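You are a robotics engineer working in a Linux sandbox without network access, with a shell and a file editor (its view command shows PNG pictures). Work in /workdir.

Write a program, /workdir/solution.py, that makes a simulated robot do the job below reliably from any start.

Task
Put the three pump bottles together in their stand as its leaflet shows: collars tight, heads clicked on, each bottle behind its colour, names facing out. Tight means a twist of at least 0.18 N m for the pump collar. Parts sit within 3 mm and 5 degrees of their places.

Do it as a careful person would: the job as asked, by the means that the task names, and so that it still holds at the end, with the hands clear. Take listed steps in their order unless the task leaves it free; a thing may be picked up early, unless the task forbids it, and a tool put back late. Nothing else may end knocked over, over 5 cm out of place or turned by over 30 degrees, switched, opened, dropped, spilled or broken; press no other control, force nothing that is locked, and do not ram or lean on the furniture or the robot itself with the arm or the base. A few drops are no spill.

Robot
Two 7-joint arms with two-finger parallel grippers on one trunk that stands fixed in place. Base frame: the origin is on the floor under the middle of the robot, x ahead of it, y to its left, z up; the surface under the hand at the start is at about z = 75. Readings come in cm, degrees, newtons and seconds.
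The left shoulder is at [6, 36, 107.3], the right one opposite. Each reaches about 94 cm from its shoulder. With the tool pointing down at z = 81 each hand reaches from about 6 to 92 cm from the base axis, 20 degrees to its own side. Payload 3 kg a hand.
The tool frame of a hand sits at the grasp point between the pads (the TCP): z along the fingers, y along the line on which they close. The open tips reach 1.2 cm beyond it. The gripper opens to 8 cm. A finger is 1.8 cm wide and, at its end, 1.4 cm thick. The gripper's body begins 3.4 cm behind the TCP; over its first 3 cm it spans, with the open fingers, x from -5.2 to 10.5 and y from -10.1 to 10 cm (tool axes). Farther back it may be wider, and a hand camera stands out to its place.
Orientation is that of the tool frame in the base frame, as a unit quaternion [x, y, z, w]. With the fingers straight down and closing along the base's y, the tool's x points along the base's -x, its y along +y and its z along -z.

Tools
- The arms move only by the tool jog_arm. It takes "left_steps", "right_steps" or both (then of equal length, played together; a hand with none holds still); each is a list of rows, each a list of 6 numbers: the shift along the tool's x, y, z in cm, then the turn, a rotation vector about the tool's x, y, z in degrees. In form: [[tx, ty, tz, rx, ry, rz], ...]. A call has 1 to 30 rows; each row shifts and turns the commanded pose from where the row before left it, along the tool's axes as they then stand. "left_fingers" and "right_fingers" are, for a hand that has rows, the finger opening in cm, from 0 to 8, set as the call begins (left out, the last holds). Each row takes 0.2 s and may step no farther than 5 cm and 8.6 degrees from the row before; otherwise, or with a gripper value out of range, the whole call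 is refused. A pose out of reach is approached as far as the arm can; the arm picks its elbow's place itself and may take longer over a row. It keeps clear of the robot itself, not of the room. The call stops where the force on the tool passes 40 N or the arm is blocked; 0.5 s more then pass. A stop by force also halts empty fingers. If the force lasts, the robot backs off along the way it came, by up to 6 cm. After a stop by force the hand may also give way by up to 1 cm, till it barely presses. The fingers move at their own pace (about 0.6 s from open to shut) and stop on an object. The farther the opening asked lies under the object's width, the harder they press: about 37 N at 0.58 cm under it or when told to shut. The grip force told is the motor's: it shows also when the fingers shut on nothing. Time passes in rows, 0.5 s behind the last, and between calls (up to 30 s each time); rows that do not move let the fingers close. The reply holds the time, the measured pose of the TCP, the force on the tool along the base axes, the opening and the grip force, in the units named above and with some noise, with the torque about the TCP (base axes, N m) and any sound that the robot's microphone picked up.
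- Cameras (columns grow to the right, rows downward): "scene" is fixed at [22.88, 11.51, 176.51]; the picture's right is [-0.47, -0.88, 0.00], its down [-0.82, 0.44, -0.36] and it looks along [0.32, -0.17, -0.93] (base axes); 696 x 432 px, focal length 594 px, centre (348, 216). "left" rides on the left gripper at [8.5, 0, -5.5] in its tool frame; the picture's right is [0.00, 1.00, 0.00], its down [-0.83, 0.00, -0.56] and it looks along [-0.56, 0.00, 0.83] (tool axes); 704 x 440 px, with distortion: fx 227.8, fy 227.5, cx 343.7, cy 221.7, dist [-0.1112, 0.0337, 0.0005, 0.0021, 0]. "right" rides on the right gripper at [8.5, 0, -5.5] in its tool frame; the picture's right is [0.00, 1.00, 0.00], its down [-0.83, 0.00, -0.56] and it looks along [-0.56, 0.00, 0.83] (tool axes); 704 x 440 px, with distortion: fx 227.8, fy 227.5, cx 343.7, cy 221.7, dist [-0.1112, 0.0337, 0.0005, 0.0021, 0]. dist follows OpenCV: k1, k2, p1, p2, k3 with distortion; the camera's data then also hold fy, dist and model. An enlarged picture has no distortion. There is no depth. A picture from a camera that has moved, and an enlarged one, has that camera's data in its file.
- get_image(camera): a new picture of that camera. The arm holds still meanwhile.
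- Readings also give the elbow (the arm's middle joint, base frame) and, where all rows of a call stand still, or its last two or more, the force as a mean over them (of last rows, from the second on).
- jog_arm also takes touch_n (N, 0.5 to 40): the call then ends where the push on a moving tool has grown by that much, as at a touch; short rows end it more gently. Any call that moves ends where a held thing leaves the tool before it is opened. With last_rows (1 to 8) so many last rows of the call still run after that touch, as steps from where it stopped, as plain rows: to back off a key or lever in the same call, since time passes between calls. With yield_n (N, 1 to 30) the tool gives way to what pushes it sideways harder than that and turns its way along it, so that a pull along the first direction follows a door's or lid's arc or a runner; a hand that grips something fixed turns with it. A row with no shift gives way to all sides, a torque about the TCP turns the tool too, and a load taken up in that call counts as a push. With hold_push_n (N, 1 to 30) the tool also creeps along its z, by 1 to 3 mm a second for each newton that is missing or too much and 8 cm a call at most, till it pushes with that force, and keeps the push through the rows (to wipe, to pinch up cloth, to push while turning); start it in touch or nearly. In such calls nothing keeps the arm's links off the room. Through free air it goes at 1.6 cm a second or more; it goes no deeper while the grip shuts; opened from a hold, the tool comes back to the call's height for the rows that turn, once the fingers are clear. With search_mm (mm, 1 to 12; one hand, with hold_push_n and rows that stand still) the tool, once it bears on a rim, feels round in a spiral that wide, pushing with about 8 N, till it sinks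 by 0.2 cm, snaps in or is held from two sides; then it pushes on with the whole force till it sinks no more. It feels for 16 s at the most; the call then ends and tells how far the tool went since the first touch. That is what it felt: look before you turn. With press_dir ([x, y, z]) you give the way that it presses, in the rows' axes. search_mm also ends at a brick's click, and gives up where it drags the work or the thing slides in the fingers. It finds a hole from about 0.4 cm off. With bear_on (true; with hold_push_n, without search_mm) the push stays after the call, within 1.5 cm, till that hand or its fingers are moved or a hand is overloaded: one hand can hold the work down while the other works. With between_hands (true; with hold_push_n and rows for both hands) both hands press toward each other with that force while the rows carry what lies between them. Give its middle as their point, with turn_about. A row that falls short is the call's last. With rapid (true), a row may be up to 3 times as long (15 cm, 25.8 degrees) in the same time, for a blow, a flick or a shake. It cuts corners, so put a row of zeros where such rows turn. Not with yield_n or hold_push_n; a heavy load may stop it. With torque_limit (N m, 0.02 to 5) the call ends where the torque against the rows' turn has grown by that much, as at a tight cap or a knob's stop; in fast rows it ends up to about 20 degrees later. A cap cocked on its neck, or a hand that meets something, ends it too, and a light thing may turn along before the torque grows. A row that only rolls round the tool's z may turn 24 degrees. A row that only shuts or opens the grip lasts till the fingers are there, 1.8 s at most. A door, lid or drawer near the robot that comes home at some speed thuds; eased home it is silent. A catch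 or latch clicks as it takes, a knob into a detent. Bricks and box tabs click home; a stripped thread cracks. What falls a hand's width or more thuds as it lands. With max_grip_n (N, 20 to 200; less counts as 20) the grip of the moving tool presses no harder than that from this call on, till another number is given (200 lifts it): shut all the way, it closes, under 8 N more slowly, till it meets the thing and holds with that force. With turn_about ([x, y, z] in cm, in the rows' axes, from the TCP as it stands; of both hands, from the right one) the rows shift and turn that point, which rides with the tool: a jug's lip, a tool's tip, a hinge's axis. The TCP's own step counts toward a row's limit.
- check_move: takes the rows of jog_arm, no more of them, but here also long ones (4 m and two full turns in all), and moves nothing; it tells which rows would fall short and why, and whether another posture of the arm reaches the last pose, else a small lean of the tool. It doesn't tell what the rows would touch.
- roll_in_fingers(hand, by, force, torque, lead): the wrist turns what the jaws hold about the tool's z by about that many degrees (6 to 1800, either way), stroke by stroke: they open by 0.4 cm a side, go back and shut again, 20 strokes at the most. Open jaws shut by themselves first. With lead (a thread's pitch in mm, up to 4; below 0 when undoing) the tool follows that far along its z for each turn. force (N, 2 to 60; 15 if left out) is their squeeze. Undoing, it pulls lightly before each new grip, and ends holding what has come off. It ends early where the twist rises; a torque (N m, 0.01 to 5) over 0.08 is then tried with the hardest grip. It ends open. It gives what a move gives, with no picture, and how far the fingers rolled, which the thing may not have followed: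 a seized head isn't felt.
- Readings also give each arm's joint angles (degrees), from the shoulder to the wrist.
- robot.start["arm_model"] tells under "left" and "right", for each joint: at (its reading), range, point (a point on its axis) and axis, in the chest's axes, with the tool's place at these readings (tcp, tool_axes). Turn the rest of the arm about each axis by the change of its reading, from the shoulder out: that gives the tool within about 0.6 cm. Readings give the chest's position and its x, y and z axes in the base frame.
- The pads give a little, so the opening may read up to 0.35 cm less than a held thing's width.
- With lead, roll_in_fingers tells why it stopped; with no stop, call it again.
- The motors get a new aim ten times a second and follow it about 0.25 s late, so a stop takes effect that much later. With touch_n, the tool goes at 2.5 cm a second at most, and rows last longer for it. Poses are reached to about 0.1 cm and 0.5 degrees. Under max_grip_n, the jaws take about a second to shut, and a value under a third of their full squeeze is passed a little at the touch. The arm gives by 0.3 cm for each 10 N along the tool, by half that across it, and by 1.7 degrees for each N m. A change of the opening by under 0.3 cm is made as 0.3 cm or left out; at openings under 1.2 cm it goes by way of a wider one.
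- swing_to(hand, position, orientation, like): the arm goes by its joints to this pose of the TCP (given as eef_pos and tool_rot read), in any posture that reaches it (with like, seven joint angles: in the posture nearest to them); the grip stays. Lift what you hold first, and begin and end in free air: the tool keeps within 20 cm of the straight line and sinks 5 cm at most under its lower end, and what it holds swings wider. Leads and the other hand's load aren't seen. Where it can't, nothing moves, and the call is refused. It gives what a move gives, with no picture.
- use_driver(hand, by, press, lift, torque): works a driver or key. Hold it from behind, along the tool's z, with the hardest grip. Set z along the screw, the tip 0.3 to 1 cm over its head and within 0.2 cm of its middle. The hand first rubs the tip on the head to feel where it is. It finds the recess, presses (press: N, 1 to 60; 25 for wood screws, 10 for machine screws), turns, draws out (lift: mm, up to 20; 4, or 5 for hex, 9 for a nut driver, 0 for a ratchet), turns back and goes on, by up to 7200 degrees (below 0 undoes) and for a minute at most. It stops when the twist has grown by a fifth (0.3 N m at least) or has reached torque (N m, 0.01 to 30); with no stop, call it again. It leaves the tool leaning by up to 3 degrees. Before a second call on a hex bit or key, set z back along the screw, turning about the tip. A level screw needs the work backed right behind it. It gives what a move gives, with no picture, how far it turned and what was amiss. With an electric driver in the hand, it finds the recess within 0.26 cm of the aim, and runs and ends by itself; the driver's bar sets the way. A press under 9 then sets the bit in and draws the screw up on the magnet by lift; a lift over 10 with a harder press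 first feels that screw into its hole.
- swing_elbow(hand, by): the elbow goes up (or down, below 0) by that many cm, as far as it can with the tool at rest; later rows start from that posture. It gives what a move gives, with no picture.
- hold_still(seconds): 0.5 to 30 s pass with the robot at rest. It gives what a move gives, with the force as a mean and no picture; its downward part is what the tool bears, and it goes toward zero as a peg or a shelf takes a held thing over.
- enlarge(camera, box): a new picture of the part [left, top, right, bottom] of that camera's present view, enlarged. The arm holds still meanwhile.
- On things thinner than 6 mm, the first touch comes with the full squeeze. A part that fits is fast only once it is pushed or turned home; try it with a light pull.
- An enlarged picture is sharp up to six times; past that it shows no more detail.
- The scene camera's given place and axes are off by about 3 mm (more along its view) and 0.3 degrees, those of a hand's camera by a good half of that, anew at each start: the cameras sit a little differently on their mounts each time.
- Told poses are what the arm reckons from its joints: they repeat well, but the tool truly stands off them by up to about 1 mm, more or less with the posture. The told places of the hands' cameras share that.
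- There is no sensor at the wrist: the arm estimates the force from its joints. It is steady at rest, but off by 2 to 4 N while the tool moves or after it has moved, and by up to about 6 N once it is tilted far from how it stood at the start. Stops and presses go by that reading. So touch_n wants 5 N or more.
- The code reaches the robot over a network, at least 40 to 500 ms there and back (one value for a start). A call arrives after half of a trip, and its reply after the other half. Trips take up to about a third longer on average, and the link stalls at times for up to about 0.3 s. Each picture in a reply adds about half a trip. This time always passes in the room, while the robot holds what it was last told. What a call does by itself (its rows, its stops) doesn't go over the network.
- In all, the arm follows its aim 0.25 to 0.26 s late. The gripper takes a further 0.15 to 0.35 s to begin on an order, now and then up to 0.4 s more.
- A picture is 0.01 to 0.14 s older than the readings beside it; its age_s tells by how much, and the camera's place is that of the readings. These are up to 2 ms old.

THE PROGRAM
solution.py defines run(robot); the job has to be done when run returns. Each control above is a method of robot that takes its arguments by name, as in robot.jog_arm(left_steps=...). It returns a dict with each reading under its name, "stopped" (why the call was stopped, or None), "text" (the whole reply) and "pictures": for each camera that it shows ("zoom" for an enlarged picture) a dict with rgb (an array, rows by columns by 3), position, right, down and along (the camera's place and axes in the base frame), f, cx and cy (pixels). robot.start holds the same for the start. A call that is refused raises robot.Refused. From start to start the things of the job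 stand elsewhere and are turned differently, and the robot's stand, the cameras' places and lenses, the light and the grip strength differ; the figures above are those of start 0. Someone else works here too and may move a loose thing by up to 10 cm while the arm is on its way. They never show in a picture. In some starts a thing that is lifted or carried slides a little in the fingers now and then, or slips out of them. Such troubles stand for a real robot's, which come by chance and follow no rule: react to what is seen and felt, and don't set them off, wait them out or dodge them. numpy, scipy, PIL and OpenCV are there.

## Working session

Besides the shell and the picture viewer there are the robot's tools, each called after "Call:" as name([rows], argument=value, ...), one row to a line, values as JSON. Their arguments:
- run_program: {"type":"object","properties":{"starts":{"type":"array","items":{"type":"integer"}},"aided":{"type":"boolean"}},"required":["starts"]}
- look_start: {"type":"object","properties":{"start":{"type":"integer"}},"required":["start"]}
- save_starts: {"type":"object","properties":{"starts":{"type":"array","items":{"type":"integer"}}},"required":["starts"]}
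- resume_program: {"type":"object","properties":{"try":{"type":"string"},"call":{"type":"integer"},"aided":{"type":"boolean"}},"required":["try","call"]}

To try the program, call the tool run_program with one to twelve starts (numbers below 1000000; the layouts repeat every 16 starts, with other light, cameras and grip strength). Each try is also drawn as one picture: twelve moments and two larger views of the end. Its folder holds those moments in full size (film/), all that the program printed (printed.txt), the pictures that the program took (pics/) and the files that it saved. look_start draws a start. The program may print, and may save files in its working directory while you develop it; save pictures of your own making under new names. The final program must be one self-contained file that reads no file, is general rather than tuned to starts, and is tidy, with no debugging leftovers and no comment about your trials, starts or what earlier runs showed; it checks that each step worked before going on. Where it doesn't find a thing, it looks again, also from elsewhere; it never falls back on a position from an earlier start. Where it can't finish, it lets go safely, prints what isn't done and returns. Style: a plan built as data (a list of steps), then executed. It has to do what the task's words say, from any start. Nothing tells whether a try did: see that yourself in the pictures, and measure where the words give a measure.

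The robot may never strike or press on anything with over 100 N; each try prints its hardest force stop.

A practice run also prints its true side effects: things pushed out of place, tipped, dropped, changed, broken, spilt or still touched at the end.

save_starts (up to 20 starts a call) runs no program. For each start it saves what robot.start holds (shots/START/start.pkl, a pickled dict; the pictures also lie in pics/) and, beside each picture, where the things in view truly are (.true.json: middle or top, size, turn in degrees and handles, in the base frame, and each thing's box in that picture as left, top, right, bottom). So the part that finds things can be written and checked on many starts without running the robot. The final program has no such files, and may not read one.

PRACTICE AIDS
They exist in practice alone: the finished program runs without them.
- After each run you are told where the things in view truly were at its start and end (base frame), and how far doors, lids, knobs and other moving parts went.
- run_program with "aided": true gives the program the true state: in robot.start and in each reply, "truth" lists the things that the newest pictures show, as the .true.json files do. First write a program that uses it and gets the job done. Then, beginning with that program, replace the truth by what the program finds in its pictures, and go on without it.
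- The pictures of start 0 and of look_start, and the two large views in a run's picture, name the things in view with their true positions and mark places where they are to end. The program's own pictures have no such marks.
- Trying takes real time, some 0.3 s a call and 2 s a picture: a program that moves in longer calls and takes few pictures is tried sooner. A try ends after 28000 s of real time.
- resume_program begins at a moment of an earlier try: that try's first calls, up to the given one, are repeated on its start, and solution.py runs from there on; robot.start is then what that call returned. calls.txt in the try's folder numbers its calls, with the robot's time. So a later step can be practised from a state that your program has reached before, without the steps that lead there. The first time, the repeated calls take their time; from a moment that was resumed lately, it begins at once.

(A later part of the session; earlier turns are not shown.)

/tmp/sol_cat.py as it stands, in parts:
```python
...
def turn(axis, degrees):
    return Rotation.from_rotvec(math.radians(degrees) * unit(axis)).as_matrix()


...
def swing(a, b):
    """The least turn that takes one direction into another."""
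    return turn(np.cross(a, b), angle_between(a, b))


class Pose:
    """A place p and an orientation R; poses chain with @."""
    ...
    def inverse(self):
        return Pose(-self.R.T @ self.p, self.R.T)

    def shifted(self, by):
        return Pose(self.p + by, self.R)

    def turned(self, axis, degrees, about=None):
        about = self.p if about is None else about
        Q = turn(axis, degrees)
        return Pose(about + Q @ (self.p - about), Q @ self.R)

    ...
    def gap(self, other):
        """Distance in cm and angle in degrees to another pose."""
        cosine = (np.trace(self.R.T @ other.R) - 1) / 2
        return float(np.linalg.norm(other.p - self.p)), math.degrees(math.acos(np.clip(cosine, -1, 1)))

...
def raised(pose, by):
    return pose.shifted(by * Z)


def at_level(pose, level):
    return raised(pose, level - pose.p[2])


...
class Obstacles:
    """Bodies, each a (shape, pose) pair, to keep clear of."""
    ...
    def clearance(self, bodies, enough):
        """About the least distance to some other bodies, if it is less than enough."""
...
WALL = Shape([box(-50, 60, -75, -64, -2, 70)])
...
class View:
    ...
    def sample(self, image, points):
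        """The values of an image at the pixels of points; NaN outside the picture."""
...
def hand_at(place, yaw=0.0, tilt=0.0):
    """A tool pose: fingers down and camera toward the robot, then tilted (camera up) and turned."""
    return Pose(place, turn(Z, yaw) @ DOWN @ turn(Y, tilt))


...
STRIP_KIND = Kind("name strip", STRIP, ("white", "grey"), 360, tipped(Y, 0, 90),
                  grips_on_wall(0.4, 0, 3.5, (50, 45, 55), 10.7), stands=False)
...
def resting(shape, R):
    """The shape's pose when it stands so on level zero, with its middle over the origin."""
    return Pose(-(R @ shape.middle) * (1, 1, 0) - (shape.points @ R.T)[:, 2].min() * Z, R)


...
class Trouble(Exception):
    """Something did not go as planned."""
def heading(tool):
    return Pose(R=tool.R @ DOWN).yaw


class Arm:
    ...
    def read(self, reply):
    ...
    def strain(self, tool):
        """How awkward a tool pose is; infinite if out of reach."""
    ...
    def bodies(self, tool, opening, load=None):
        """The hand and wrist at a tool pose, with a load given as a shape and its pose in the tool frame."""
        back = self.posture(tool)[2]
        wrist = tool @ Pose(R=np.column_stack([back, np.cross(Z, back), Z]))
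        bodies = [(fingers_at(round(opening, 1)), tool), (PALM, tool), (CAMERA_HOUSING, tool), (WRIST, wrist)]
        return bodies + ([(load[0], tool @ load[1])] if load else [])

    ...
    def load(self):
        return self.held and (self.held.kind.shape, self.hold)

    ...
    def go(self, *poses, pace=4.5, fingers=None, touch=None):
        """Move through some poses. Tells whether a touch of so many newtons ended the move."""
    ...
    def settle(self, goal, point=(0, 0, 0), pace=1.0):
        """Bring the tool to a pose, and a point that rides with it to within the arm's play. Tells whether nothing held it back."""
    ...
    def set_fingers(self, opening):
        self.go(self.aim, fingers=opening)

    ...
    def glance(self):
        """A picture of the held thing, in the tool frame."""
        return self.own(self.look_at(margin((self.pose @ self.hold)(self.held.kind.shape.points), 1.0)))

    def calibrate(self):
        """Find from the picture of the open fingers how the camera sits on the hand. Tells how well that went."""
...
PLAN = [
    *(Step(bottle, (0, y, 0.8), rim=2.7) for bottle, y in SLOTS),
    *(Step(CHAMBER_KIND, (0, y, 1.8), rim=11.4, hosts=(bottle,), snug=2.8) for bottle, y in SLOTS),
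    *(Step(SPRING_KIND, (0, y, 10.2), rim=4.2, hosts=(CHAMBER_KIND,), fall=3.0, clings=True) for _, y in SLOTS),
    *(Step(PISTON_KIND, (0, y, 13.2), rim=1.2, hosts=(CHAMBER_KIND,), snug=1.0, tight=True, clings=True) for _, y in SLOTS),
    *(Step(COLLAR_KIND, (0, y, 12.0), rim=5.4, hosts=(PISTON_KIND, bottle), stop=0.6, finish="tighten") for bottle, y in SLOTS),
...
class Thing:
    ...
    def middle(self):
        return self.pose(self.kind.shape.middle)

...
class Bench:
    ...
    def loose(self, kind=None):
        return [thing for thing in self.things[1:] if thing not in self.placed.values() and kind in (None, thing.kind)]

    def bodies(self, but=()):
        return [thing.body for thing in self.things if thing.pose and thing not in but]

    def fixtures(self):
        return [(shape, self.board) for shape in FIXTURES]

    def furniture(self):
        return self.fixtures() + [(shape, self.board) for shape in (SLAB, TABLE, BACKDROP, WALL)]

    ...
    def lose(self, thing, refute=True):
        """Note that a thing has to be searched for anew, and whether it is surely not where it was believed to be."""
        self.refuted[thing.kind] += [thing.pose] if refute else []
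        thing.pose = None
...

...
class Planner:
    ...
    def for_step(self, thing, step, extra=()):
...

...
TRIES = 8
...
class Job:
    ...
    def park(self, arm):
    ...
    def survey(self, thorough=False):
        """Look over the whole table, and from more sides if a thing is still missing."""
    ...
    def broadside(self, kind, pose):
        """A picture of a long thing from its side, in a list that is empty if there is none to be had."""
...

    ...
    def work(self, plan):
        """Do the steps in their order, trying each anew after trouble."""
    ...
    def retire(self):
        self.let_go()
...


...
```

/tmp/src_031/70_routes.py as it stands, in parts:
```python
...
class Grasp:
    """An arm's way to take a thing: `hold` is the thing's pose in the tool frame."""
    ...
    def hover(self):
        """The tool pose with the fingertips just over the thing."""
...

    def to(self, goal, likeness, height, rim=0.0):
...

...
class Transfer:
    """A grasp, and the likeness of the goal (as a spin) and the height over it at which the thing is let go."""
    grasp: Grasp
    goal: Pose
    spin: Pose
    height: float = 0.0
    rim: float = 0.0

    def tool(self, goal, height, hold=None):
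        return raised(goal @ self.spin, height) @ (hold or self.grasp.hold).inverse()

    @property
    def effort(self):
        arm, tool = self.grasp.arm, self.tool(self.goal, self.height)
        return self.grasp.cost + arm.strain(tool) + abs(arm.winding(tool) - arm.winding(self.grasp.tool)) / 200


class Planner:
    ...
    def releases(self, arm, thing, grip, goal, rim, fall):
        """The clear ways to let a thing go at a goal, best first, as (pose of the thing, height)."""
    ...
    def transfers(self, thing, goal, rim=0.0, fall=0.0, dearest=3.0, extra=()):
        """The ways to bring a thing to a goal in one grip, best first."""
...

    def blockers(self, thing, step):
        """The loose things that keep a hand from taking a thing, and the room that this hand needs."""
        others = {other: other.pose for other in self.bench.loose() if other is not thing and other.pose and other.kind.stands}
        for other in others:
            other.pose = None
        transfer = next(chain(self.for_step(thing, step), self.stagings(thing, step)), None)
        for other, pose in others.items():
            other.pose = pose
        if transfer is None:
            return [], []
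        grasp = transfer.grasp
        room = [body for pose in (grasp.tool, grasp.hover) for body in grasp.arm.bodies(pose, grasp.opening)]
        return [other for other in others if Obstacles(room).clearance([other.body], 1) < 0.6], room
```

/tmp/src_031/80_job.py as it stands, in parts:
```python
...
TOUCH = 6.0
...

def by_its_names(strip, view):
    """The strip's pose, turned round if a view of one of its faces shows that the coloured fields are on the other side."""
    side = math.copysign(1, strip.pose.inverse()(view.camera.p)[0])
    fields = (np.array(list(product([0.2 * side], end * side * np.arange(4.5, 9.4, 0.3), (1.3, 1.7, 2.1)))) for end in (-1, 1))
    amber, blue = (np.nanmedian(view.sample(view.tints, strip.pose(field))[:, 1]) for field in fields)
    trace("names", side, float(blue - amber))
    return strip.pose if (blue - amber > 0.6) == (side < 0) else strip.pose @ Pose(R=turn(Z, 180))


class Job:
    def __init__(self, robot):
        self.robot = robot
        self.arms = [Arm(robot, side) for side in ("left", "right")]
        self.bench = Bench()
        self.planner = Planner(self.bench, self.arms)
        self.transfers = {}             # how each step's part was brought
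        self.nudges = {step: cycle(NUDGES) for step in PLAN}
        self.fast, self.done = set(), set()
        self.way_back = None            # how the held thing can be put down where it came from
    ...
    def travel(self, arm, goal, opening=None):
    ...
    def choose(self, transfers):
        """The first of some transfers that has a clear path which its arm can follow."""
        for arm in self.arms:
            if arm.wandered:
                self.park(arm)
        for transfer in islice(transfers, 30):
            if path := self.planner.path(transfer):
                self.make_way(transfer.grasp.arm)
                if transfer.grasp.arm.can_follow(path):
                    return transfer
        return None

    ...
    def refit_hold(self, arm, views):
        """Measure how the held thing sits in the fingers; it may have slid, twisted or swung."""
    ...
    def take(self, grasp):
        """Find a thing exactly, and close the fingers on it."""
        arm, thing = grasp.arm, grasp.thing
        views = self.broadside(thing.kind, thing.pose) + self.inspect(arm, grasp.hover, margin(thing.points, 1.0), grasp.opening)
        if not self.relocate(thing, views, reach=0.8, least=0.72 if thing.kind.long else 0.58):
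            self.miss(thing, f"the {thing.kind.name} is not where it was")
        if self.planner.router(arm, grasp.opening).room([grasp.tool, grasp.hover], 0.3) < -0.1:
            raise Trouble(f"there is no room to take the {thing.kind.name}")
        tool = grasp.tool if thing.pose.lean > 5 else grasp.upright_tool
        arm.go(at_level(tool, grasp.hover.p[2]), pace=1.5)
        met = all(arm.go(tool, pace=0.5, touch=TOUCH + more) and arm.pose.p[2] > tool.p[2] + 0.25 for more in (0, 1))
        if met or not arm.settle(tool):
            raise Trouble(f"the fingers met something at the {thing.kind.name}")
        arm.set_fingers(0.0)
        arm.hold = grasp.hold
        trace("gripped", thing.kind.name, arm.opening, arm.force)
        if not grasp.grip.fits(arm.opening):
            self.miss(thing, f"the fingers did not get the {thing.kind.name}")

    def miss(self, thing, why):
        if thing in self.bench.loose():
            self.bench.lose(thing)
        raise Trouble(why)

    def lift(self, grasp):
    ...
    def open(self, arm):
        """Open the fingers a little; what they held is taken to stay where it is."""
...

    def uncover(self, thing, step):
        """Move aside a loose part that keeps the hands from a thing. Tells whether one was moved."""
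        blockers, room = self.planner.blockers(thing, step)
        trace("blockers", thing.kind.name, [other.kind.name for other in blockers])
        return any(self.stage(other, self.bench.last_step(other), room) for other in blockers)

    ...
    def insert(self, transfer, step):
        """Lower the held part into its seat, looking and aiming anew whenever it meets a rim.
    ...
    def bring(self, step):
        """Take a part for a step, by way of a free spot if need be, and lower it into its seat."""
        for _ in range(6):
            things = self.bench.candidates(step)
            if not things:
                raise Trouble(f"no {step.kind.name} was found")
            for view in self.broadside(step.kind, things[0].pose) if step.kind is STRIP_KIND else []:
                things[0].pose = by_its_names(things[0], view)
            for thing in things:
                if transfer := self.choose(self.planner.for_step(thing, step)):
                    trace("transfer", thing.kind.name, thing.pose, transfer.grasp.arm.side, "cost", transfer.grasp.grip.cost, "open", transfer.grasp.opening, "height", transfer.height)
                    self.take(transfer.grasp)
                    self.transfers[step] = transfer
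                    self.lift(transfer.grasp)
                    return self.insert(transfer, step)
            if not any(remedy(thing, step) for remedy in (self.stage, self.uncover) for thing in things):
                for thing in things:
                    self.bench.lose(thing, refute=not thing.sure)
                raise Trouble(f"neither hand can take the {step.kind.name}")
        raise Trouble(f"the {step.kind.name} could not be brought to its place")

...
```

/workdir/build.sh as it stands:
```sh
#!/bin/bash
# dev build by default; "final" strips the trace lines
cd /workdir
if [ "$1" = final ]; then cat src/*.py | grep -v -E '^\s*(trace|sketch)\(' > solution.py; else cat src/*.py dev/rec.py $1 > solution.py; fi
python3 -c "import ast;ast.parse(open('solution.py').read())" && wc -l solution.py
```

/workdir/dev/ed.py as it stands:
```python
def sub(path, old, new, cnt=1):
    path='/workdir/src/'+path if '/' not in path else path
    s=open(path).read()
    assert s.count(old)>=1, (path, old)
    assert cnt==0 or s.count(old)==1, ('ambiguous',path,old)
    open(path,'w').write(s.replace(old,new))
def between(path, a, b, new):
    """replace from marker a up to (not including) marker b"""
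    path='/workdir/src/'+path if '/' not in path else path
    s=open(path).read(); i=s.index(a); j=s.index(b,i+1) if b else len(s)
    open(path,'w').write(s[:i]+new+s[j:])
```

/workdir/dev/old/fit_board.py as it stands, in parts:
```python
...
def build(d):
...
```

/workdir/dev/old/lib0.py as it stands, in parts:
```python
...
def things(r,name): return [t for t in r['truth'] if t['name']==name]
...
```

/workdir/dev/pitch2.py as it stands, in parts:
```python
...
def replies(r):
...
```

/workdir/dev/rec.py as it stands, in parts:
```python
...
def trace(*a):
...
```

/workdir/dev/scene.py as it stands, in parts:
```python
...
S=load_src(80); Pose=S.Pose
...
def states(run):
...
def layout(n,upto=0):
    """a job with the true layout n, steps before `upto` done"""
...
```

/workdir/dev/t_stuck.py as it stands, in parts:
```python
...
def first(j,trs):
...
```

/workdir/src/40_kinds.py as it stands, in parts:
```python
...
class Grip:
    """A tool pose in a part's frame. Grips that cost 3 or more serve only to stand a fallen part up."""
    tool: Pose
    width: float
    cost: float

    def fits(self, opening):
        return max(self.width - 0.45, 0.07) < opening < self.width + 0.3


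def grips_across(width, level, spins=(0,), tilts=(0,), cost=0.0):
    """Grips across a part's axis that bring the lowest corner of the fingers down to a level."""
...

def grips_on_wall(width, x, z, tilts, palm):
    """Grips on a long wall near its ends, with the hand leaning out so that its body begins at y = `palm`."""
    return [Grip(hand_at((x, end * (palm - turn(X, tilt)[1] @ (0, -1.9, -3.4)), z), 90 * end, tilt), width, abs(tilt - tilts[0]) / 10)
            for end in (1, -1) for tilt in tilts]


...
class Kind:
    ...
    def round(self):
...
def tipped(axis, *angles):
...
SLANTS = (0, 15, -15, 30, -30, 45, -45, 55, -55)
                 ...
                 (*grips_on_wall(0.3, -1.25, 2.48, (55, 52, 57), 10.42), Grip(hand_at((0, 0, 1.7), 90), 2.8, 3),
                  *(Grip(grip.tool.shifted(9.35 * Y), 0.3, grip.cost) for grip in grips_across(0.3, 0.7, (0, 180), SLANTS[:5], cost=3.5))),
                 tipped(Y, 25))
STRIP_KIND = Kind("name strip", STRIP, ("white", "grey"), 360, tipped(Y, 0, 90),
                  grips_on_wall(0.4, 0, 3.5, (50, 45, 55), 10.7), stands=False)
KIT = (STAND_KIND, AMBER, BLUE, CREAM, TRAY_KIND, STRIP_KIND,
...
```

```bash
cd /workdir; cp -r src /tmp/src_032; cat > /tmp/e.py <<'E'
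from ed import *
sub('40_kinds.py','''    width: float
    cost: float

    def fits''','''    width: float
    cost: float
    flush: bool = False     # whether the fingertips have to touch what the part lies on

    def fits''')
sub('40_kinds.py','''def grips_on_wall(''','''def grips_on_edges(height, away, flush=False):
    """Grips on the top and bottom of a long part that lies on its side, with the TCP so far away from its middle."""
    return [Grip(Pose((side * away, y, height / 2), np.column_stack([-spin * side * Y, spin * Z, -side * X])), height, 6 + abs(y) / 4, flush)
            for side, spin, y in product((1, -1), (1, -1), (0, 3.5, -3.5))]


def grips_on_wall(''')
sub('40_kinds.py','''grips_across(0.3, 0.7, (0, 180), SLANTS[:5], cost=3.5))),
''','''grips_across(0.3, 0.7, (0, 180), SLANTS[:5], cost=3.5)),
                  *grips_on_edges(1.7, 0.6)),
''')
sub('40_kinds.py','''360, tipped(Y, 0, 90),
                  grips_on_wall(0.4, 0, 3.5, (50, 45, 55), 10.7), stands=False)''','''360, tipped(Y, 0, 90, -90),
                  (*grips_on_wall(0.4, 0, 3.5, (50, 45, 55), 10.7), *grips_on_edges(2.8, 1.25, flush=True)), stands=False)''')

sub('70_routes.py','''    rim: float = 0.0

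    def tool(self, goal''','''    rim: float = 0.0
    onward: "Transfer" = None       # the other hand's share, if the goal is in the air

    def tool(self, goal''')
sub('70_routes.py','''    def blockers(self''','''    def meetings(self, grasp, onward):
        """Poses over the board's front at which two hands can hold a thing, each from its own side, as (cost, pose)."""
        grasps, board = (grasp, onward.grasp), self.bench.board
        slanted = swing(sum(each.hold.R[2] for each in grasps), -Z)
        for yaw, back, height in product(range(0, 360, 15), (8, 12), (13, 18)):
            R = turn(Z, yaw) @ slanted
            pose = Pose((board.p[0] - back, 0, board.p[2] + height) - R @ grasp.thing.kind.shape.middle, R)
            hands = [(each.arm, pose @ each.hold.inverse()) for each in grasps]
            if all(arm.sign * tool.R[1, 2] < -0.35 for arm, tool in hands):
                yield sum(arm.strain(tool) + arm.sign * tool.R[1, 2] for arm, tool in hands) + (back + height) / 20, pose

    def offers(self, thing, step):
        """Transfers that hold a fallen thing out for the other hand to bring it on to its seat, best first."""
        seat, options = self.bench.seat(step), []
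        for giver, taker in (self.arms, self.arms[::-1]):
            grasps = [grasp for grip in thing.kind.grips if grip.cost >= 6 for grasp in self.grasps(giver, thing, grip)]
            onwards = [Grasp(taker, thing, grip, grip.tool.inverse(), grip.width + 1.3).to(seat, pose, height, step.rim)
                       for grip in thing.kind.grips if grip.cost < 3 and grasps
                       for pose, height in islice(self.releases(taker, thing, grip, seat, step.rim, 0), 1)]
            for grasp, onward in product(grasps, onwards):
                ends = grasp.cost + grasp.grip.cost + onward.grasp.grip.cost + taker.strain(onward.tool(seat, 0))
                options += [(ends + cost, grasp, pose, onward) for cost, pose in self.meetings(grasp, onward) if cost < math.inf]
        surroundings = Obstacles(self.bench.furniture() + self.bench.bodies([thing]))
        for _, grasp, pose, onward in sorted(options, key=lambda option: option[0]):
            giving, taking = (each.arm.bodies(pose @ each.hold.inverse(), each.opening) for each in (grasp, onward.grasp))
            if Obstacles(giving).clearance(taking, 3) >= 3 and surroundings.clearance(giving + taking, 2.5) >= 2.5:
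                yield Transfer(grasp, pose, Pose(), onward=onward)

    def blockers(self''')

between('80_job.py','def by_its_names','class Job','''def by_its_names(strip, view):
    """Of the four poses that give the strip's outline, the one that the coloured fields in a view of its face bear out.

    If that face is blank, the strip is taken to have turned as little as may be.
    """
    def contrast(pose):
        fields = (np.array(list(product([-0.2], end * np.arange(4.5, 9.4, 0.3), (1.3, 1.7, 2.1)))) for end in (1, -1))
        amber, blue = (np.nanmedian(view.sample(view.tints, pose(field))[:, 1]) for field in fields)
        return blue - amber

    poses = [strip.pose, *(strip.pose.turned(axis, 180, strip.middle) for axis in strip.pose.R.T)]
    facing = [pose for pose in poses if pose.inverse()(view.camera.p)[0] < 0]
    best = max(facing, key=contrast)
    trace("names", [round(float(contrast(pose)), 2) for pose in facing], best)
    return best if contrast(best) > 0.6 else max((pose for pose in poses if pose not in facing), key=lambda pose: 2 * pose.R[2, 2] + pose.R[1, 1])


''')
sub('80_job.py','''        arm.go(at_level(tool, grasp.hover.p[2]), pace=1.5)
        met = all(arm.go(tool, pace=0.5, touch=TOUCH + more) and arm.pose.p[2] > tool.p[2] + 0.25 for more in (0, 1))
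        if met or not arm.settle(tool):
            raise Trouble(f"the fingers met something at the {thing.kind.name}")
        arm.set_fingers(0.0)
''','''        arm.go(at_level(tool, grasp.hover.p[2]), pace=1.5)
        self.close_on(grasp, tool)

    def close_on(self, grasp, tool):
        """Feel the last bit of the way to a tool pose, and close the fingers there."""
        arm, thing = grasp.arm, grasp.thing
        met = all(arm.go(tool, pace=0.5, touch=TOUCH + more) and arm.pose.p[2] > tool.p[2] + 0.25 for more in (0, 1))
        if met or not arm.settle(tool):
            raise Trouble(f"the fingers met something at the {thing.kind.name}")
        if grasp.grip.flush:
            arm.go(raised(tool, -0.6), pace=0.08, touch=TOUCH)
        arm.set_fingers(0.0)
''')
sub('80_job.py','''    def uncover(self''','''    def hand_over(self, offer):
        """Pick a fallen part up with one hand, and take it from there with the other."""
        giver, thing, grasp = offer.grasp.arm, offer.grasp.thing, offer.onward.grasp
        trace("offer", thing.kind.name, thing.pose, giver.side, "at", offer.goal, offer.grasp.grip.tool.p, grasp.grip.tool.p)
        self.take(offer.grasp)
        self.lift(offer.grasp)
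        self.travel(giver, offer.tool(offer.goal, 0))
        self.refit_hold(giver, [giver.glance()])
        tool = giver.pose @ giver.hold @ grasp.hold.inverse()
        self.travel(grasp.arm, tool.shifted(3 * offer.goal.R[:, 2]), grasp.opening)
        self.close_on(grasp, tool)
        self.open(giver)
        self.way_back, grasp.arm.held, thing.pose = offer.onward, thing, None
        giver.go(giver.aim @ Pose((0, 0, -6)), pace=1.0)

    def uncover(self''')
sub('80_job.py','''            if not any(remedy(thing, step)''','''            if step.kind.long and (offer := self.choose(self.planner.offers(things[0], step))):
                self.transfers[step] = offer.onward
                self.hand_over(offer)
                return self.insert(offer.onward, step)
            if not any(remedy(thing, step)''')
sub('80_job.py','''        for arm in self.arms:
            if arm.held and self.way_back''','''        for arm in sorted(self.arms, key=lambda arm: bool(arm.held)):
            if arm.held and self.way_back''')
sub('80_job.py','''        if thing in self.bench.loose():
            self.bench.lose(thing)
        raise Trouble(why)''','''        if thing.pose and thing in self.bench.loose():
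            self.bench.lose(thing)
        raise Trouble(why)''')
E
./py /tmp/e.py; cat > dev/t_offer.py <<'E'
from scene import *
import time
rng=np.random.default_rng(int(sys.argv[1])); kind=dict(strip=S.STRIP_KIND,tray=S.TRAY_KIND)[sys.argv[3]]; k=19 if kind is S.STRIP_KIND else 18
ok=n=0
for it in range(int(sys.argv[2])):
    L=it%16; j=layout(L,k); b=j.bench; step=S.PLAN[k]; t=b.loose(kind)[0]
    others=S.Obstacles(b.fixtures()+b.bodies([t]))
    while True:
        x,y,yaw,face=rng.uniform(-15,-3),rng.uniform(-8,28) if k==19 else rng.uniform(-15,15),rng.normal(0,15),rng.choice([90,-90])
        t.pose=b.board@Pose((x,y,0))@S.resting(kind.shape,S.turn(S.Z,yaw)@S.turn(S.Y,face))
        if others.clearance([t.body],1)>0.05: break
    t0=time.time(); o=j.choose(j.planner.offers(t,step)); n+=1; ok+=bool(o)
    s=f'L{L} board {b.board.p[:2].round()} at {x:.0f},{y:.0f} yaw {yaw:.0f} face {face} room {others.clearance([t.body],5):.1f} {time.time()-t0:.1f}s '
    if o:
        g,w=o.grasp,o.onward.grasp; tg,tw=o.tool(o.goal,0),o.goal@w.hold.inverse()
        s+=f'giver {g.arm.side} y {g.grip.tool.p[1]} head {S.heading(g.tool):.0f}->{S.heading(tg):.0f} strain {g.arm.strain(tg):.1f} | taker y {w.grip.tool.p[1]:.0f} head {S.heading(tw):.0f} strain {w.arm.strain(tw):.1f} at {o.goal(kind.shape.middle).round()}'
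    else: s+='-- grasps %d'%sum(len(j.planner.grasps(a,t,g)) for a in j.arms for g in kind.grips if g.cost>=6)
    print(s)
print(ok,n)
E
./py dev/t_offer.py 0 32 strip
```

```text
L0 board [56. -9.] at -7,2 yaw 10 face 90 room 3.2 0.5s giver left y 0.0 head -80->-137 strain 0.6 | taker y -9 head 173 strain 1.6 at [48.  0. 94.]
L1 board [66. -9.] at -6,-2 yaw -8 face 90 room 2.6 0.4s giver right y -3.5 head 82->137 strain 0.6 | taker y 9 head -173 strain 1.6 at [54.  0. 94.]
L2 board [50. -4.] at -11,7 yaw -2 face -90 room 0.7 0.4s giver left y 0.0 head -92->-58 strain 0.2 | taker y -9 head -8 strain 0.0 at [42.  0. 89.]
L3 board [56. -4.] at -8,4 yaw 4 face 90 room 1.9 0.4s giver left y 0.0 head -86->-137 strain 0.6 | taker y -9 head 173 strain 1.6 at [48.  0. 94.]
L4 board [ 66. -14.] at -14,4 yaw 6 face -90 room 3.5 0.4s giver left y 0.0 head -84->-58 strain 0.2 | taker y -9 head -8 strain 0.0 at [58.  0. 89.]
L5 board [50.  1.] at -10,-1 yaw 26 face 90 room 3.0 0.4s giver left y 0.0 head -64->-137 strain 0.6 | taker y -9 head 173 strain 1.5 at [42.  0. 94.]
L6 board [66.  1.] at -8,3 yaw -4 face -90 room 3.4 0.3s giver left y 0.0 head -94->-43 strain 0.2 | taker y -9 head 7 strain 0.0 at [58.  0. 89.]
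L7 board [50.  1.] at -9,7 yaw 27 face -90 room 1.0 0.5s giver right y 0.0 head 117->58 strain 0.3 | taker y 9 head 8 strain 0.2 at [38.  0. 89.]
L8 board [60. -9.] at -14,4 yaw 17 face -90 room 3.4 0.3s giver left y 0.0 head -73->-58 strain 0.2 | taker y -9 head -8 strain 0.0 at [52.  0. 89.]
L9 board [ 56. -14.] at -8,1 yaw -21 face -90 room 2.2 0.5s giver left y 0.0 head -111->-58 strain 0.2 | taker y -9 head -8 strain 0.0 at [48.  0. 89.]
L10 board [46. -4.] at -12,7 yaw 20 face -90 room 1.1 0.4s giver left y 0.0 head -70->-58 strain 0.4 | taker y -9 head -8 strain 0.2 at [38.  0. 89.]
L11 board [46.  1.] at -4,-6 yaw 5 face 90 room 1.6 0.1s -- grasps 0
L12 board [50. -4.] at -14,6 yaw -18 face -90 room 2.0 0.4s giver left y 0.0 head -108->-58 strain 0.2 | taker y -9 head -8 strain 0.0 at [42.  0. 89.]
L13 board [50. -4.] at -9,4 yaw 25 face -90 room 2.1 0.4s giver left y 0.0 head -65->-58 strain 0.2 | taker y -9 head -8 strain 0.0 at [42.  0. 89.]
L14 board [56.  1.] at -5,1 yaw -4 face -90 room 2.0 0.1s -- grasps 0
L15 board [50. -4.] at -9,19 yaw -7 face 90 room 0.1 0.8s giver right y -3.5 head 83->137 strain 0.7 | taker y 9 head -173 strain 1.5 at [38.  0. 94.]
L0 board [56. -9.] at -10,-6 yaw -7 face 90 room 3.1 0.4s giver left y 0.0 head -97->-137 strain 0.6 | taker y -9 head 173 strain 1.6 at [48.  0. 94.]
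L1 board [66. -9.] at -14,-5 yaw 46 face 90 room 3.1 0.4s giver left y 0.0 head -44->-152 strain 0.7 | taker y -9 head 158 strain 1.3 at [58.  0. 94.]
L2 board [50. -4.] at -10,4 yaw 38 face -90 room 2.1 0.6s giver left y 0.0 head -52->-58 strain 0.2 | taker y -9 head -8 strain 0.0 at [42.  0. 89.]
L3 board [56. -4.] at -5,4 yaw 2 face -90 room 2.5 0.1s -- grasps 0
L4 board [ 66. -14.] at -11,7 yaw -7 face 90 room 0.9 0.4s giver left y 0.0 head -97->-152 strain 0.7 | taker y -9 head 158 strain 1.3 at [58.  0. 94.]
L5 board [50.  1.] at -14,7 yaw -0 face 90 room 1.3 0.4s giver right y 0.0 head 90->137 strain 0.6 | taker y 9 head -173 strain 1.5 at [42.  0. 94.]
L6 board [66.  1.] at -7,3 yaw -3 face -90 room 3.6 0.4s giver right y -3.5 head 87->58 strain 0.2 | taker y 9 head 8 strain 0.0 at [58.  0. 89.]
L7 board [50.  1.] at -8,-5 yaw 2 face -90 room 2.6 0.4s giver right y 0.0 head 92->58 strain 0.3 | taker y 9 head 8 strain 0.2 at [38.  0. 89.]
L8 board [60. -9.] at -9,7 yaw 11 face 90 room 0.6 0.3s giver left y 0.0 head -79->-137 strain 0.6 | taker y -9 head 173 strain 1.6 at [52.  0. 94.]
L9 board [ 56. -14.] at -8,-4 yaw 10 face 90 room 3.5 0.5s giver left y 0.0 head -80->-137 strain 0.6 | taker y -9 head 173 strain 1.6 at [48.  0. 94.]
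L10 board [46. -4.] at -4,-5 yaw -4 face 90 room 1.3 0.1s -- grasps 0
L11 board [46.  1.] at -11,-2 yaw 5 face 90 room 5.0 0.4s giver right y 0.0 head 95->137 strain 0.6 | taker y 9 head -173 strain 1.4 at [38.  0. 94.]
L12 board [50. -4.] at -9,-7 yaw -6 face -90 room 1.1 0.4s giver left y 0.0 head -96->-58 strain 0.2 | taker y -9 head -8 strain 0.0 at [42.  0. 89.]
L13 board [50. -4.] at -7,-3 yaw 6 face 90 room 3.8 0.4s giver left y 3.5 head -84->-137 strain 0.7 | taker y -9 head 173 strain 1.5 at [42.  0. 94.]
L14 board [56.  1.] at -14,-7 yaw 13 face 90 room 3.1 0.3s giver left y 0.0 head -77->-137 strain 0.6 | taker y -9 head 173 strain 1.6 at [48.  0. 94.]
L15 board [50. -4.] at -10,0 yaw -15 face 90 room 5.0 0.3s giver left y 0.0 head -105->-137 strain 0.6 | taker y -9 head 173 strain 1.5 at [42.  0. 94.]
28 32
```

```bash
cd /workdir; cat dev/x_long.py | head -60; grep -H "STEP put in the name strip" runs/032_*/log.txt | cut -c1-90; sed -n '1085,1090p' runs/032_start144/calls.txt | cut -c1-150; grep -A12 "STEP put in the name strip" runs/032_start144/log.txt | cut -c1-200
```

```text
# only bottles, tray and strip; the pumps are imagined as obstacles
_furn=Bench.furniture
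def _f2(s):
    if len(s.placed)<3: return _furn(s)
    return _furn(s)+[(st.kind.shape,s.seat(st)) for st in PLAN if st.kind in(COLLAR_KIND,HEAD_KIND,PISTON_KIND)]
Bench.furniture=_f2
_work=Job.work
Job.work=lambda s,plan:_work(s,PLAN[:3]+PLAN[-2:])
# spoil the aim along the part: away from the hand
_lower=Job.lower
def _l3(s,transfer,step,first,last):
    if step.draw:
        arm=transfer.grasp.arm; by=-math.copysign(0.2,last.inverse()(arm.aim.p)[1])*last.R[:,1]
        first,last=first.shifted(by),last.shifted(by); trace('SPOILED',by)
    return _lower(s,transfer,step,first,last)
Job.lower=_l3
runs/032_start144/log.txt:[1062 p173 1451s] STEP put in the name strip
runs/032_start145/log.txt:[1132 p177 1618s] STEP put in the name strip
runs/032_start146/log.txt:[1059 p173 1529s] STEP put in the name strip
runs/032_start147/log.txt:[1075 p181 1639s] STEP put in the name strip
runs/032_start148/log.txt:[1160 p202 1803s] STEP put in the name strip
runs/032_start149/log.txt:[1124 p184 1734s] STEP put in the name strip
runs/032_start150/log.txt:[1184 p176 1516s] STEP put in the name strip
runs/032_start151/log.txt:[1074 p182 1378s] STEP put in the name strip
runs/032_start152/log.txt:[1163 p186 1635s] STEP put in the name strip
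runs/032_start153/log.txt:[1148 p188 1743s] STEP put in the name strip
runs/032_start154/log.txt:[1063 p172 1319s] STEP put in the name strip
runs/032_start155/log.txt:[1061 p172 1391s] STEP put in the name strip
1085 1481.6 s jog_arm
1086 1482.7 s jog_arm
1087 1483.9 s jog_arm
1088 1485.2 s jog_arm
1089 1485.5 s check_move
1090 1486.3 s jog_arm
[1062 p173 1451s] STEP put in the name strip
[1063 p173 1451s] route right [[52.4, -8.8, 92.9], [40.4, 16.0, 92.9], [40.4, 16.0, 86.9]] 0
[1068 p174 1459s] names 1.00 1.13
[1068 p174 1459s] route right [[42.0, -52.0, 110.0]] 0
[1070 p174 1466s] swung right <[ 42.02 -52.01 109.98] yaw 0.0 lean 179.8> [-11.7 -29.1 -11.  142.8  -5.7  65.7 -19.1]
[1071 p174 1466s] transfer name strip <[43.43 15.99 76.47] yaw -0.3 lean 0.0> left cost 0.00 open 2.00 height 0.00
[1072 p174 1466s] route left [[37.4, 16.0, 89.9]] 0
[1076 p175 1470s] route left [[43.5, 31.3, 83.8]] 90
[1079 p176 1475s] route left [[43.5, 25.3, 82.3]] 90
[1082 p177 1477s] relocated name strip <[43.5  15.94 76.16] yaw -0.1 lean 0.6> moved [ 0.07 -0.05 -0.31] 0 0.98 
[1086 p177 1483s] settled 1 [-0.01 -0.02  0.06] 0.19
[1087 p177 1484s] gripped name strip 0.32 [ 1.2  1.1 -1.7]
[1089 p177 1485s] route left [[43.5, 25.2, 84.2], [56.0, 6.5, 86.4]] 90
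```

```bash
cd /workdir; cat > dev/mk_resume.py <<'E'
"""mk_resume.py RUN STEP body.py out.py : a harness that rebuilds the job as it was at the beginning of a step"""
import sys,pickle,base64,zlib
from scene import states
run,k,body,out=sys.argv[1],int(sys.argv[2]),sys.argv[3],sys.argv[4]
start=pickle.load(open(f'/workdir/runs/{run}/replies.pkl','rb'))[2]
start['pictures']={s:start['pictures'][s] for s in ('left','right')}
st=next(s for s in states(run) if s['tag']==('do',k))
h=open(f'/workdir/runs/{run}/cases.pkl','rb'); mounts={}
import re
for l in open(f'/workdir/runs/{run}/log.txt'): pass
print('call',st['n'])
blob=base64.b64encode(zlib.compress(pickle.dumps(dict(start=start,st=st,k=k)))).decode()
open(out,'w').write(f'''
import base64 as _b64, zlib as _zl
_D=_pickle.loads(_zl.decompress(_b64.b64decode("{blob}")))
def _PP(x): return None if x is None else Pose(*x)
def _resumed(robot):
    now=robot.start; start=_D['start']
    for s in ('left','right'): start['pictures'][s]['rgb']=np.zeros((440,704,3))
    robot.start=start; job=Job(robot); b=job.bench; st=_D['st']; b.board=_PP(st['board'])
    for t,p in zip(b.things,st['things']): t.pose=_PP(p)
    b.placed={{PLAN[k]:b.things[v] for k,v in st['placed'].items()}}
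    job.done=set(PLAN[:_D['k']]); job.fast=set(job.done)
    now=robot.hold_still(seconds=0.5)
    for a in job.arms:
        a.read(now); a.aim=a.pose; a.rest.p[1]=max(a.rest.p[1],b.board(WALL.high)[1]+16)
    for a in sorted(job.arms,key=lambda a:-a.aim.gap(a.rest)[0]):
        job.travel(a,hand_at((44,24*a.sign,112),tilt=15),8.0); a.calibrate(); job.park(a)
    return job
'''+open(body).read())
E
cat > dev/b_strip.py <<'E'
import random as _random
def _run(robot):
    job=_resumed(robot); b=job.bench; step=PLAN[_D['k']]; rng=_random.Random(SEED)
    job.survey()
    for trial in range(TRIALS):
        thing=b.placed.pop(step,None) or b.loose(step.kind)[0]; job.done.discard(step)
        tr=job.choose(job.planner.for_step(thing,step)); arm=tr.grasp.arm
        job.take(tr.grasp); job.lift(tr.grasp)
        x,y,h,face=DROPS[trial]
        goal=b.board@Pose((x,y,h),turn(Z,rng.uniform(-10,10))@turn(Y,face))
        job.travel(arm,tr.tool(goal,0,arm.hold))
        thing.pose=None; arm.held=None; arm.set_fingers(3.0); robot.hold_still(seconds=2)
        job.transfers[step]=tr
        trace('DROPPED',trial,DROPS[trial])
        job.work(PLAN[:_D['k']+1])
        print('trial',trial,DROPS[trial],step in job.done); trace('RESULT',trial,step in job.done)
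        if step not in job.done: break
    job.retire()
E
cat dev/b_strip.py > /tmp/body.py; echo "SEED=1; DROPS=[(-8,4,2,8),(-10,0,2,-8)]; TRIALS=len(DROPS)" >> /tmp/body.py; ./py dev/mk_resume.py 032_start144 19 /tmp/body.py dev/x_res.py && ./build.sh dev/x_res.py
```

```text
call 1062
2278 solution.py
```

Call:
resume_program(try="032_start144", call=1062)

```text
start 144: the program ran to its end; ended at 2279 s after 481 calls; force stops 0; side effects: none; picture: runs/033_start144/film.png
truly, at the start (base frame, cm): refill bottle middle [66.0, 8.5, 82.4], turned -90.0 degrees; pump chamber middle [66.0, -26.5, 82.5], turned -90.0 degrees; pump spring middle [51.9, 2.8, 77.7], turned -165.0 degrees; pump piston middle [56.8, 5.5, 78.3], turned -48.0 degrees; refill bottle middle [66.0, 16.9, 82.4], turned -86.0 degrees; pump chamber middle [66.0, -34.0, 82.5], turned -90.0 degrees; pump spring middle [41.2, 20.8, 77.7], turned 23.0 degrees; pump piston middle [40.6, 17.7, 78.3], turned -146.0 degrees; refill bottle middle [65.5, 26.5, 82.4], turned -82.0 degrees; pump chamber middle [66.0, -41.5, 82.5], turned -90.0 degrees; pump spring middle [60.6, 16.4, 77.7], turned 20.0 degrees; pump piston middle [48.1, 5.2, 78.3], turned -31.0 degrees; drip tray middle [46.5, -10.5, 77.0], turned -54.0 degrees; name strip middle [43.5, 16.0, 77.6], turned -90.0 degrees; pump collar middle [57.0, -26.5, 77.6], turned -90.0 degrees; pump head middle [47.1, -26.5, 77.2], turned -90.0 degrees
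truly, at the end (base frame, cm): refill bottle middle [63.7, -1.7, 83.2], turned -90.0 degrees; pump chamber middle [63.8, -1.7, 84.3], turned -85.0 degrees; pump spring middle [63.6, -16.4, 87.9], turned -163.0 degrees; pump piston middle [63.7, -8.9, 91.5], turned -122.0 degrees; refill bottle middle [63.7, -9.0, 83.2], turned -90.0 degrees; pump chamber middle [63.6, -9.0, 84.3], turned -85.0 degrees; pump spring middle [63.8, -1.7, 87.9], turned 28.0 degrees; pump piston middle [63.8, -1.7, 91.5], turned -141.0 degrees; refill bottle middle [63.7, -16.4, 83.2], turned -90.0 degrees; pump spring middle [63.7, -8.9, 87.9], turned 25.0 degrees; pump piston middle [63.7, -16.4, 91.5], turned -31.0 degrees; drip tray middle [58.5, -9.1, 78.6], turned 90.0 degrees; name strip middle [56.0, -8.9, 79.6], turned 90.0 degrees; pump collar middle [63.7, -1.7, 89.6], turned -101.0 degrees; pump head middle [62.4, -1.7, 93.6], turned -90.0 degrees; pump collar middle [63.7, -9.0, 89.6], turned -99.0 degrees
put in the name strip: the name strip does not sit in its place
put in the name strip: neither hand can take the name strip
put in the name strip: neither hand can take the name strip
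put in the name strip: neither hand can take the name strip
put in the name strip: neither hand can take the name strip
put in the name strip: neither hand can take the name strip
put in the name strip: neither hand can take the name strip
put in the name strip: neither hand can take the name strip
trial 0 (-8, 4, 2, 8) False
```

```bash
cd /workdir; grep -v -E "route|settled" runs/033_start144/log.txt | cut -c1-230 | head -60; ls runs/033_start144 | grep '^k' | head -30
```

```text
[4 p1 1456s] calibrated right <[0.06 0.18 0.1 ] yaw -0.1 lean 0.0> 0.96
[6 p1 1462s] swung right <[ 41.94 -52.   110.03] yaw 180.0 lean 179.8> [-11.4 -29.2 -11.2 142.8  -6.1  65.9 -18.7]
[8 p2 1464s] calibrated left <[ 0.17 -0.08 -0.55] yaw 0.0 lean 0.0> 0.99
[26 p10 1487s] found stand [(0.31, [63.7, -9.1, 76.4], 1), (0.09, [57.3, -0.5, 76.2], 0)]
[38 p13 1504s] relocated name strip <[43.52 15.96 76.14] yaw 179.9 lean 0.3> moved [ 0.04  0.01 -0.35] 0 0.97 
[46 p13 1514s] gripped name strip 0.32 [-0.9  1.   1.8]
[52 p13 1529s] DROPPED 0 (-8, 4, 2, 8)
[52 p13 1529s] STEP put in the name strip
[70 p21 1551s] found stand [(0.31, [63.6, -9.1, 76.4], 1), (0.13, [63.6, -2.3, 76.4], 1)]
[70 p21 1551s] found name strip [(0.7, [50.0, -5.3, 76.6], 88), (0.36, [49.3, -10.7, 76.6], 90)]
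[74 p22 1565s] names [-0.09, 0.08] <[50.04 -5.32 76.48] yaw 172.8 lean 90.0>
[76 p22 1569s] offer name strip <[50.04 -5.32 76.48] yaw -7.2 lean 90.0> left at <[48.49  0.48 88.65] yaw 60.0 lean 63.0> [1.25 0.   1.4 ] [ 0.   -9.32  3.5 ]
[89 p25 1586s] relocated name strip <[50.17 -5.34 76.4 ] yaw -6.9 lean 89.7> moved [ 0.13 -0.03 -0.08] 0 0.98 
[97 p25 1597s] stop left stopped in row 7 (left hand): the force on the tool changed by as much as was asked; the c [48.75 -5.09 77.42] for [48.78 -5.17 77.05] [ 1.1  1.3 -0.4]
[98 p25 1599s] gripped name strip 2.67 [ 0.6  1.  -0.2]
[103 p26 1607s] hold name strip kept [-0.05  0.   -0.1 ] 0.35 slid [ 0.16  0.02 -0.16] 0.19 [0.95 0.94] 
[112 p26 1621s] gripped name strip 0.30 [ 1.1 -0.5  0.2]
[125 p30 1636s] hold name strip kept [-0.05 -0.01  0.02] 0.26 slid [-0.2  -0.01  0.13] 1.10 [0.99 0.98] 
[125 p30 1636s] relocated stand <[63.69 -8.81 76.25] yaw -0.1 lean 0.3> moved [-0.02  0.06  0.11] 0 0.96 
[132 p31 1652s] sighted name strip stand [ 0.02 -0.31 -0.02] 0.90 part [ 0.    0.1  -0.14] 0.27 0.94 
[139 p31 1661s] stop right stopped in row 6 (right hand): the force on the tool changed by as much as was asked; the  [ 55.92 -18.21  82.18] for [ 55.9  -18.51  81.33] [ 1.9 -0.3  0.7]
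[139 p31 1661s] inserted name strip height 0.73 end 0.00 [ 1.9 -0.3  0.7] 
[149 p35 1667s] hold name strip kept [-0.02  0.02  0.03] 0.18 slid [0.01 0.02 0.04] 0.31 [1. 1.] 
[149 p35 1667s] relocated stand <[63.68 -8.81 76.25] yaw -0.1 lean 0.2> moved [-0.02  0.    0.  ] 0 0.95 
[156 p36 1682s] sighted name strip stand [ 0.03 -0.29 -0.08] 0.91 part [-0.    0.01 -0.01] 0.30 0.94 
[163 p36 1691s] stop right stopped in row 6 (right hand): the force on the tool changed by as much as was asked; the  [ 55.94 -18.18  82.19] for [ 55.88 -18.54  81.33] [1.2 1.3 1.6]
[163 p36 1691s] inserted name strip height 0.69 end 0.00 [1.2 1.3 1.6] 
[173 p40 1698s] hold name strip kept [ 0.03  0.01 -0.  ] 0.20 slid [0.02 0.01 0.01] 0.30 [1. 1.] 
[173 p40 1698s] relocated stand <[63.71 -8.78 76.26] yaw -0.0 lean 0.4> moved [0.04 0.02 0.01] 0 0.95 
[175 p40 1704s] short left [ 50.28  -8.48 105.13] for [ 49.85  -8.81 105.16] 0.60 [  7.7  19.   41.8 101.9 -13.5  64.3  54.2]
[180 p41 1714s] sighted name strip stand [ 0.06 -0.29 -0.03] 0.92 part [ 0.    0.02 -0.02] 0.03 0.95 
[186 p41 1722s] stop right stopped in row 6 (right hand): the force on the tool changed by as much as was asked; the  [ 55.94 -18.45  82.2 ] for [ 55.91 -18.75  81.31] [0.9 1.3 0.1]
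[186 p41 1722s] inserted name strip height 0.75 end 0.00 [0.9 1.3 0.1] 
[196 p45 1728s] hold name strip kept [-0.04 -0.    0.01] 0.21 slid [-0.03 -0.   -0.01] 0.24 [1. 1.] 
[196 p45 1728s] relocated stand <[63.7  -8.8  76.24] yaw -0.1 lean 0.2> moved [-0.02 -0.02 -0.02] 0 0.95 
[203 p46 1745s] sighted name strip stand [ 0.06 -0.29 -0.02] 0.91 part [ 0.    0.01 -0.02] 0.04 0.95 
[206 p46 1750s] inserted name strip height -0.03 end 0.00 [1.9 2.7 3.8] 
[221 p49 1767s] relocated stand <[63.76 -8.84 76.15] yaw -0.2 lean 0.4> moved [ 0.06 -0.04 -0.08] 0 0.81 
[221 p49 1767s] names [-1.41, 1.45] <[55.97 -8.78 80.51] yaw 90.9 lean 179.6>
[221 p49 1767s] relocated name strip <[55.95 -8.9  80.69] yaw -45.5 lean 179.2> moved [-0.02 -0.11  0.18] 0.75 0.78 
[221 p49 1767s] CHECK put in the name strip <[-0.02 -0.11  2.98] yaw 2.7 lean 179.0> spin 2.68 end 3.16
[221 p49 1767s] TROUBLE put in the name strip the name strip does not sit in its place
[221 p49 1767s] STEP put in the name strip
[239 p57 1791s] found stand [(0.29, [63.7, -9.0, 76.4], 1), (0.13, [63.7, -2.3, 76.4], 0)]
[243 p58 1800s] names [1.49, -1.31] <[55.95 -8.9  80.69] yaw -45.5 lean 179.2>
[243 p58 1800s] blockers name strip []
[243 p58 1800s] TROUBLE put in the name strip neither hand can take the name strip
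[243 p58 1800s] STEP put in the name strip
[277 p74 1850s] found stand [(0.3, [63.6, -9.2, 76.4], 0), (0.08, [63.7, -0.3, 76.2], 1)]
[277 p74 1850s] found name strip [(0.26, [35.8, 38.1, 75.1], 0), (0.26, [55.9, -9.0, 78.4], 1)]
[281 p75 1871s] names [-0.88, 0.81] <[35.82 38.07 77.93] yaw 180.0 lean 180.0>
[283 p75 1876s] swung left <[ 41.98  51.97 109.99] yaw 0.0 lean 179.9> [ -1.1 -30.5 -20.4 142.7 -11.1  66.6 -14.3]
[283 p75 1876s] blockers name strip []
[283 p75 1876s] TROUBLE put in the name strip neither hand can take the name strip
[283 p75 1876s] STEP put in the name strip
[317 p91 1931s] found stand [(0.29, [63.6, -9.1, 76.4], 0), (0.08, [63.8, -0.1, 76.2], 1)]
[317 p91 1931s] found name strip [(0.27, [35.8, 40.6, 75.0], 0), (0.24, [35.8, 23.8, 75.1], 0)]
[321 p92 1952s] names [-0.73, 0.68] <[35.78 40.56 77.82] yaw 0.0 lean 180.0>
[323 p92 1958s] swung left <[ 41.92  51.97 110.03] yaw 180.0 lean 179.8> [ -1.2 -30.5 -20.3 142.6 -10.9  66.8 -14.4]
[323 p92 1958s] blockers name strip []
k001_p13_name_strip.jpg
k002_p25_name_strip.jpg
k003_p26_held_name_strip.jpg
k004_p30_held_name_strip.jpg
k005_p30_stand.jpg
k006_p31_sighted.jpg
k007_p35_held_name_strip.jpg
k008_p35_stand.jpg
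k009_p36_sighted.jpg
k010_p40_held_name_strip.jpg
k011_p40_stand.jpg
k012_p41_sighted.jpg
k013_p45_held_name_strip.jpg
k014_p45_stand.jpg
k015_p46_sighted.jpg
k016_p49_stand.jpg
k017_p49_name_strip.jpg
```

```bash
cd /workdir; cat > /tmp/e.py <<'E'
from ed import *
sub('/workdir/dev/b_strip.py','''        tr=job.choose(''','''        for view in job.broadside(step.kind,thing.pose) if step.kind is STRIP_KIND else []: thing.pose=by_its_names(thing,view)
        tr=job.choose(''')
sub('/workdir/dev/b_strip.py','''    job.survey()
''','''    global TRIES; TRIES=4
''')
E
./py /tmp/e.py; cat > mkres.sh <<'E'
#!/bin/bash
# mkres.sh RUN STEP "python settings"
cd /workdir; cat dev/${4:-b_strip.py} > /tmp/body.py; echo "$3; TRIALS=len(DROPS)" >> /tmp/body.py; ./py dev/mk_resume.py $1 $2 /tmp/body.py dev/x_res.py && ./build.sh dev/x_res.py
E
chmod +x mkres.sh; ./mkres.sh 032_start144 19 "SEED=1; DROPS=[(-8,4,2,8),(-10,0,2,-8),(-9,12,3,5)]"
```

```text
call 1062
2279 solution.py
```

Call:
resume_program(try="032_start144", call=1062)

```text
start 144: the program ran to its end; ended at 2095 s after 446 calls; force stops 0; side effects: none; picture: runs/034_start144/film.png
truly, at the start (base frame, cm): refill bottle middle [66.0, 8.5, 82.4], turned -90.0 degrees; pump chamber middle [66.0, -26.5, 82.5], turned -90.0 degrees; pump spring middle [51.9, 2.8, 77.7], turned -165.0 degrees; pump piston middle [56.8, 5.5, 78.3], turned -48.0 degrees; refill bottle middle [66.0, 16.9, 82.4], turned -86.0 degrees; pump chamber middle [66.0, -34.0, 82.5], turned -90.0 degrees; pump spring middle [41.2, 20.8, 77.7], turned 23.0 degrees; pump piston middle [40.6, 17.7, 78.3], turned -146.0 degrees; refill bottle middle [65.5, 26.5, 82.4], turned -82.0 degrees; pump chamber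 middle [66.0, -41.5, 82.5], turned -90.0 degrees; pump spring middle [60.6, 16.4, 77.7], turned 20.0 degrees; pump piston middle [48.1, 5.2, 78.3], turned -31.0 degrees; drip tray middle [46.5, -10.5, 77.0], turned -54.0 degrees; name strip middle [43.5, 16.0, 77.6], turned -90.0 degrees; pump collar middle [57.0, -26.5, 77.6], turned -90.0 degrees; pump head middle [47.1, -26.5, 77.2], turned -90.0 degrees
truly, at the end (base frame, cm): refill bottle middle [63.7, -1.7, 83.2], turned -90.0 degrees; pump piston middle [63.7, -9.0, 91.5], turned -122.0 degrees; refill bottle middle [63.7, -9.0, 83.2], turned -90.0 degrees; pump piston middle [63.8, -1.7, 91.5], turned -141.0 degrees; refill bottle middle [63.7, -16.5, 83.2], turned -90.0 degrees; pump piston middle [63.7, -16.4, 91.5], turned -31.0 degrees; drip tray middle [58.5, -9.1, 78.6], turned 90.0 degrees; name strip middle [56.0, -9.1, 79.2], turned 90.0 degrees; pump collar middle [63.7, -1.7, 89.6], turned -101.0 degrees; pump head middle [62.4, -1.7, 93.6], turned -90.0 degrees; pump collar middle [63.7, -9.0, 89.6], turned -99.0 degrees; pump head middle [62.3, -9.0, 93.7], turned -90.0 degrees; pump collar middle [63.7, -16.5, 89.6], turned -80.0 degrees; pump head middle [62.4, -16.4, 93.7], turned -90.0 degrees
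truly, parts that move: navy bottle lid turns from 0 (shut) to 150 (open) degrees: -0 at the start, -0 to -0 on the way, -0 at the end
put in the name strip: the name strip is not where it was
put in the name strip: the fingers did not get the name strip
put in the name strip: the name strip does not sit in its place
put in the name strip: the name strip does not sit in its place
trial 0 (-8, 4, 2, 8) False
```

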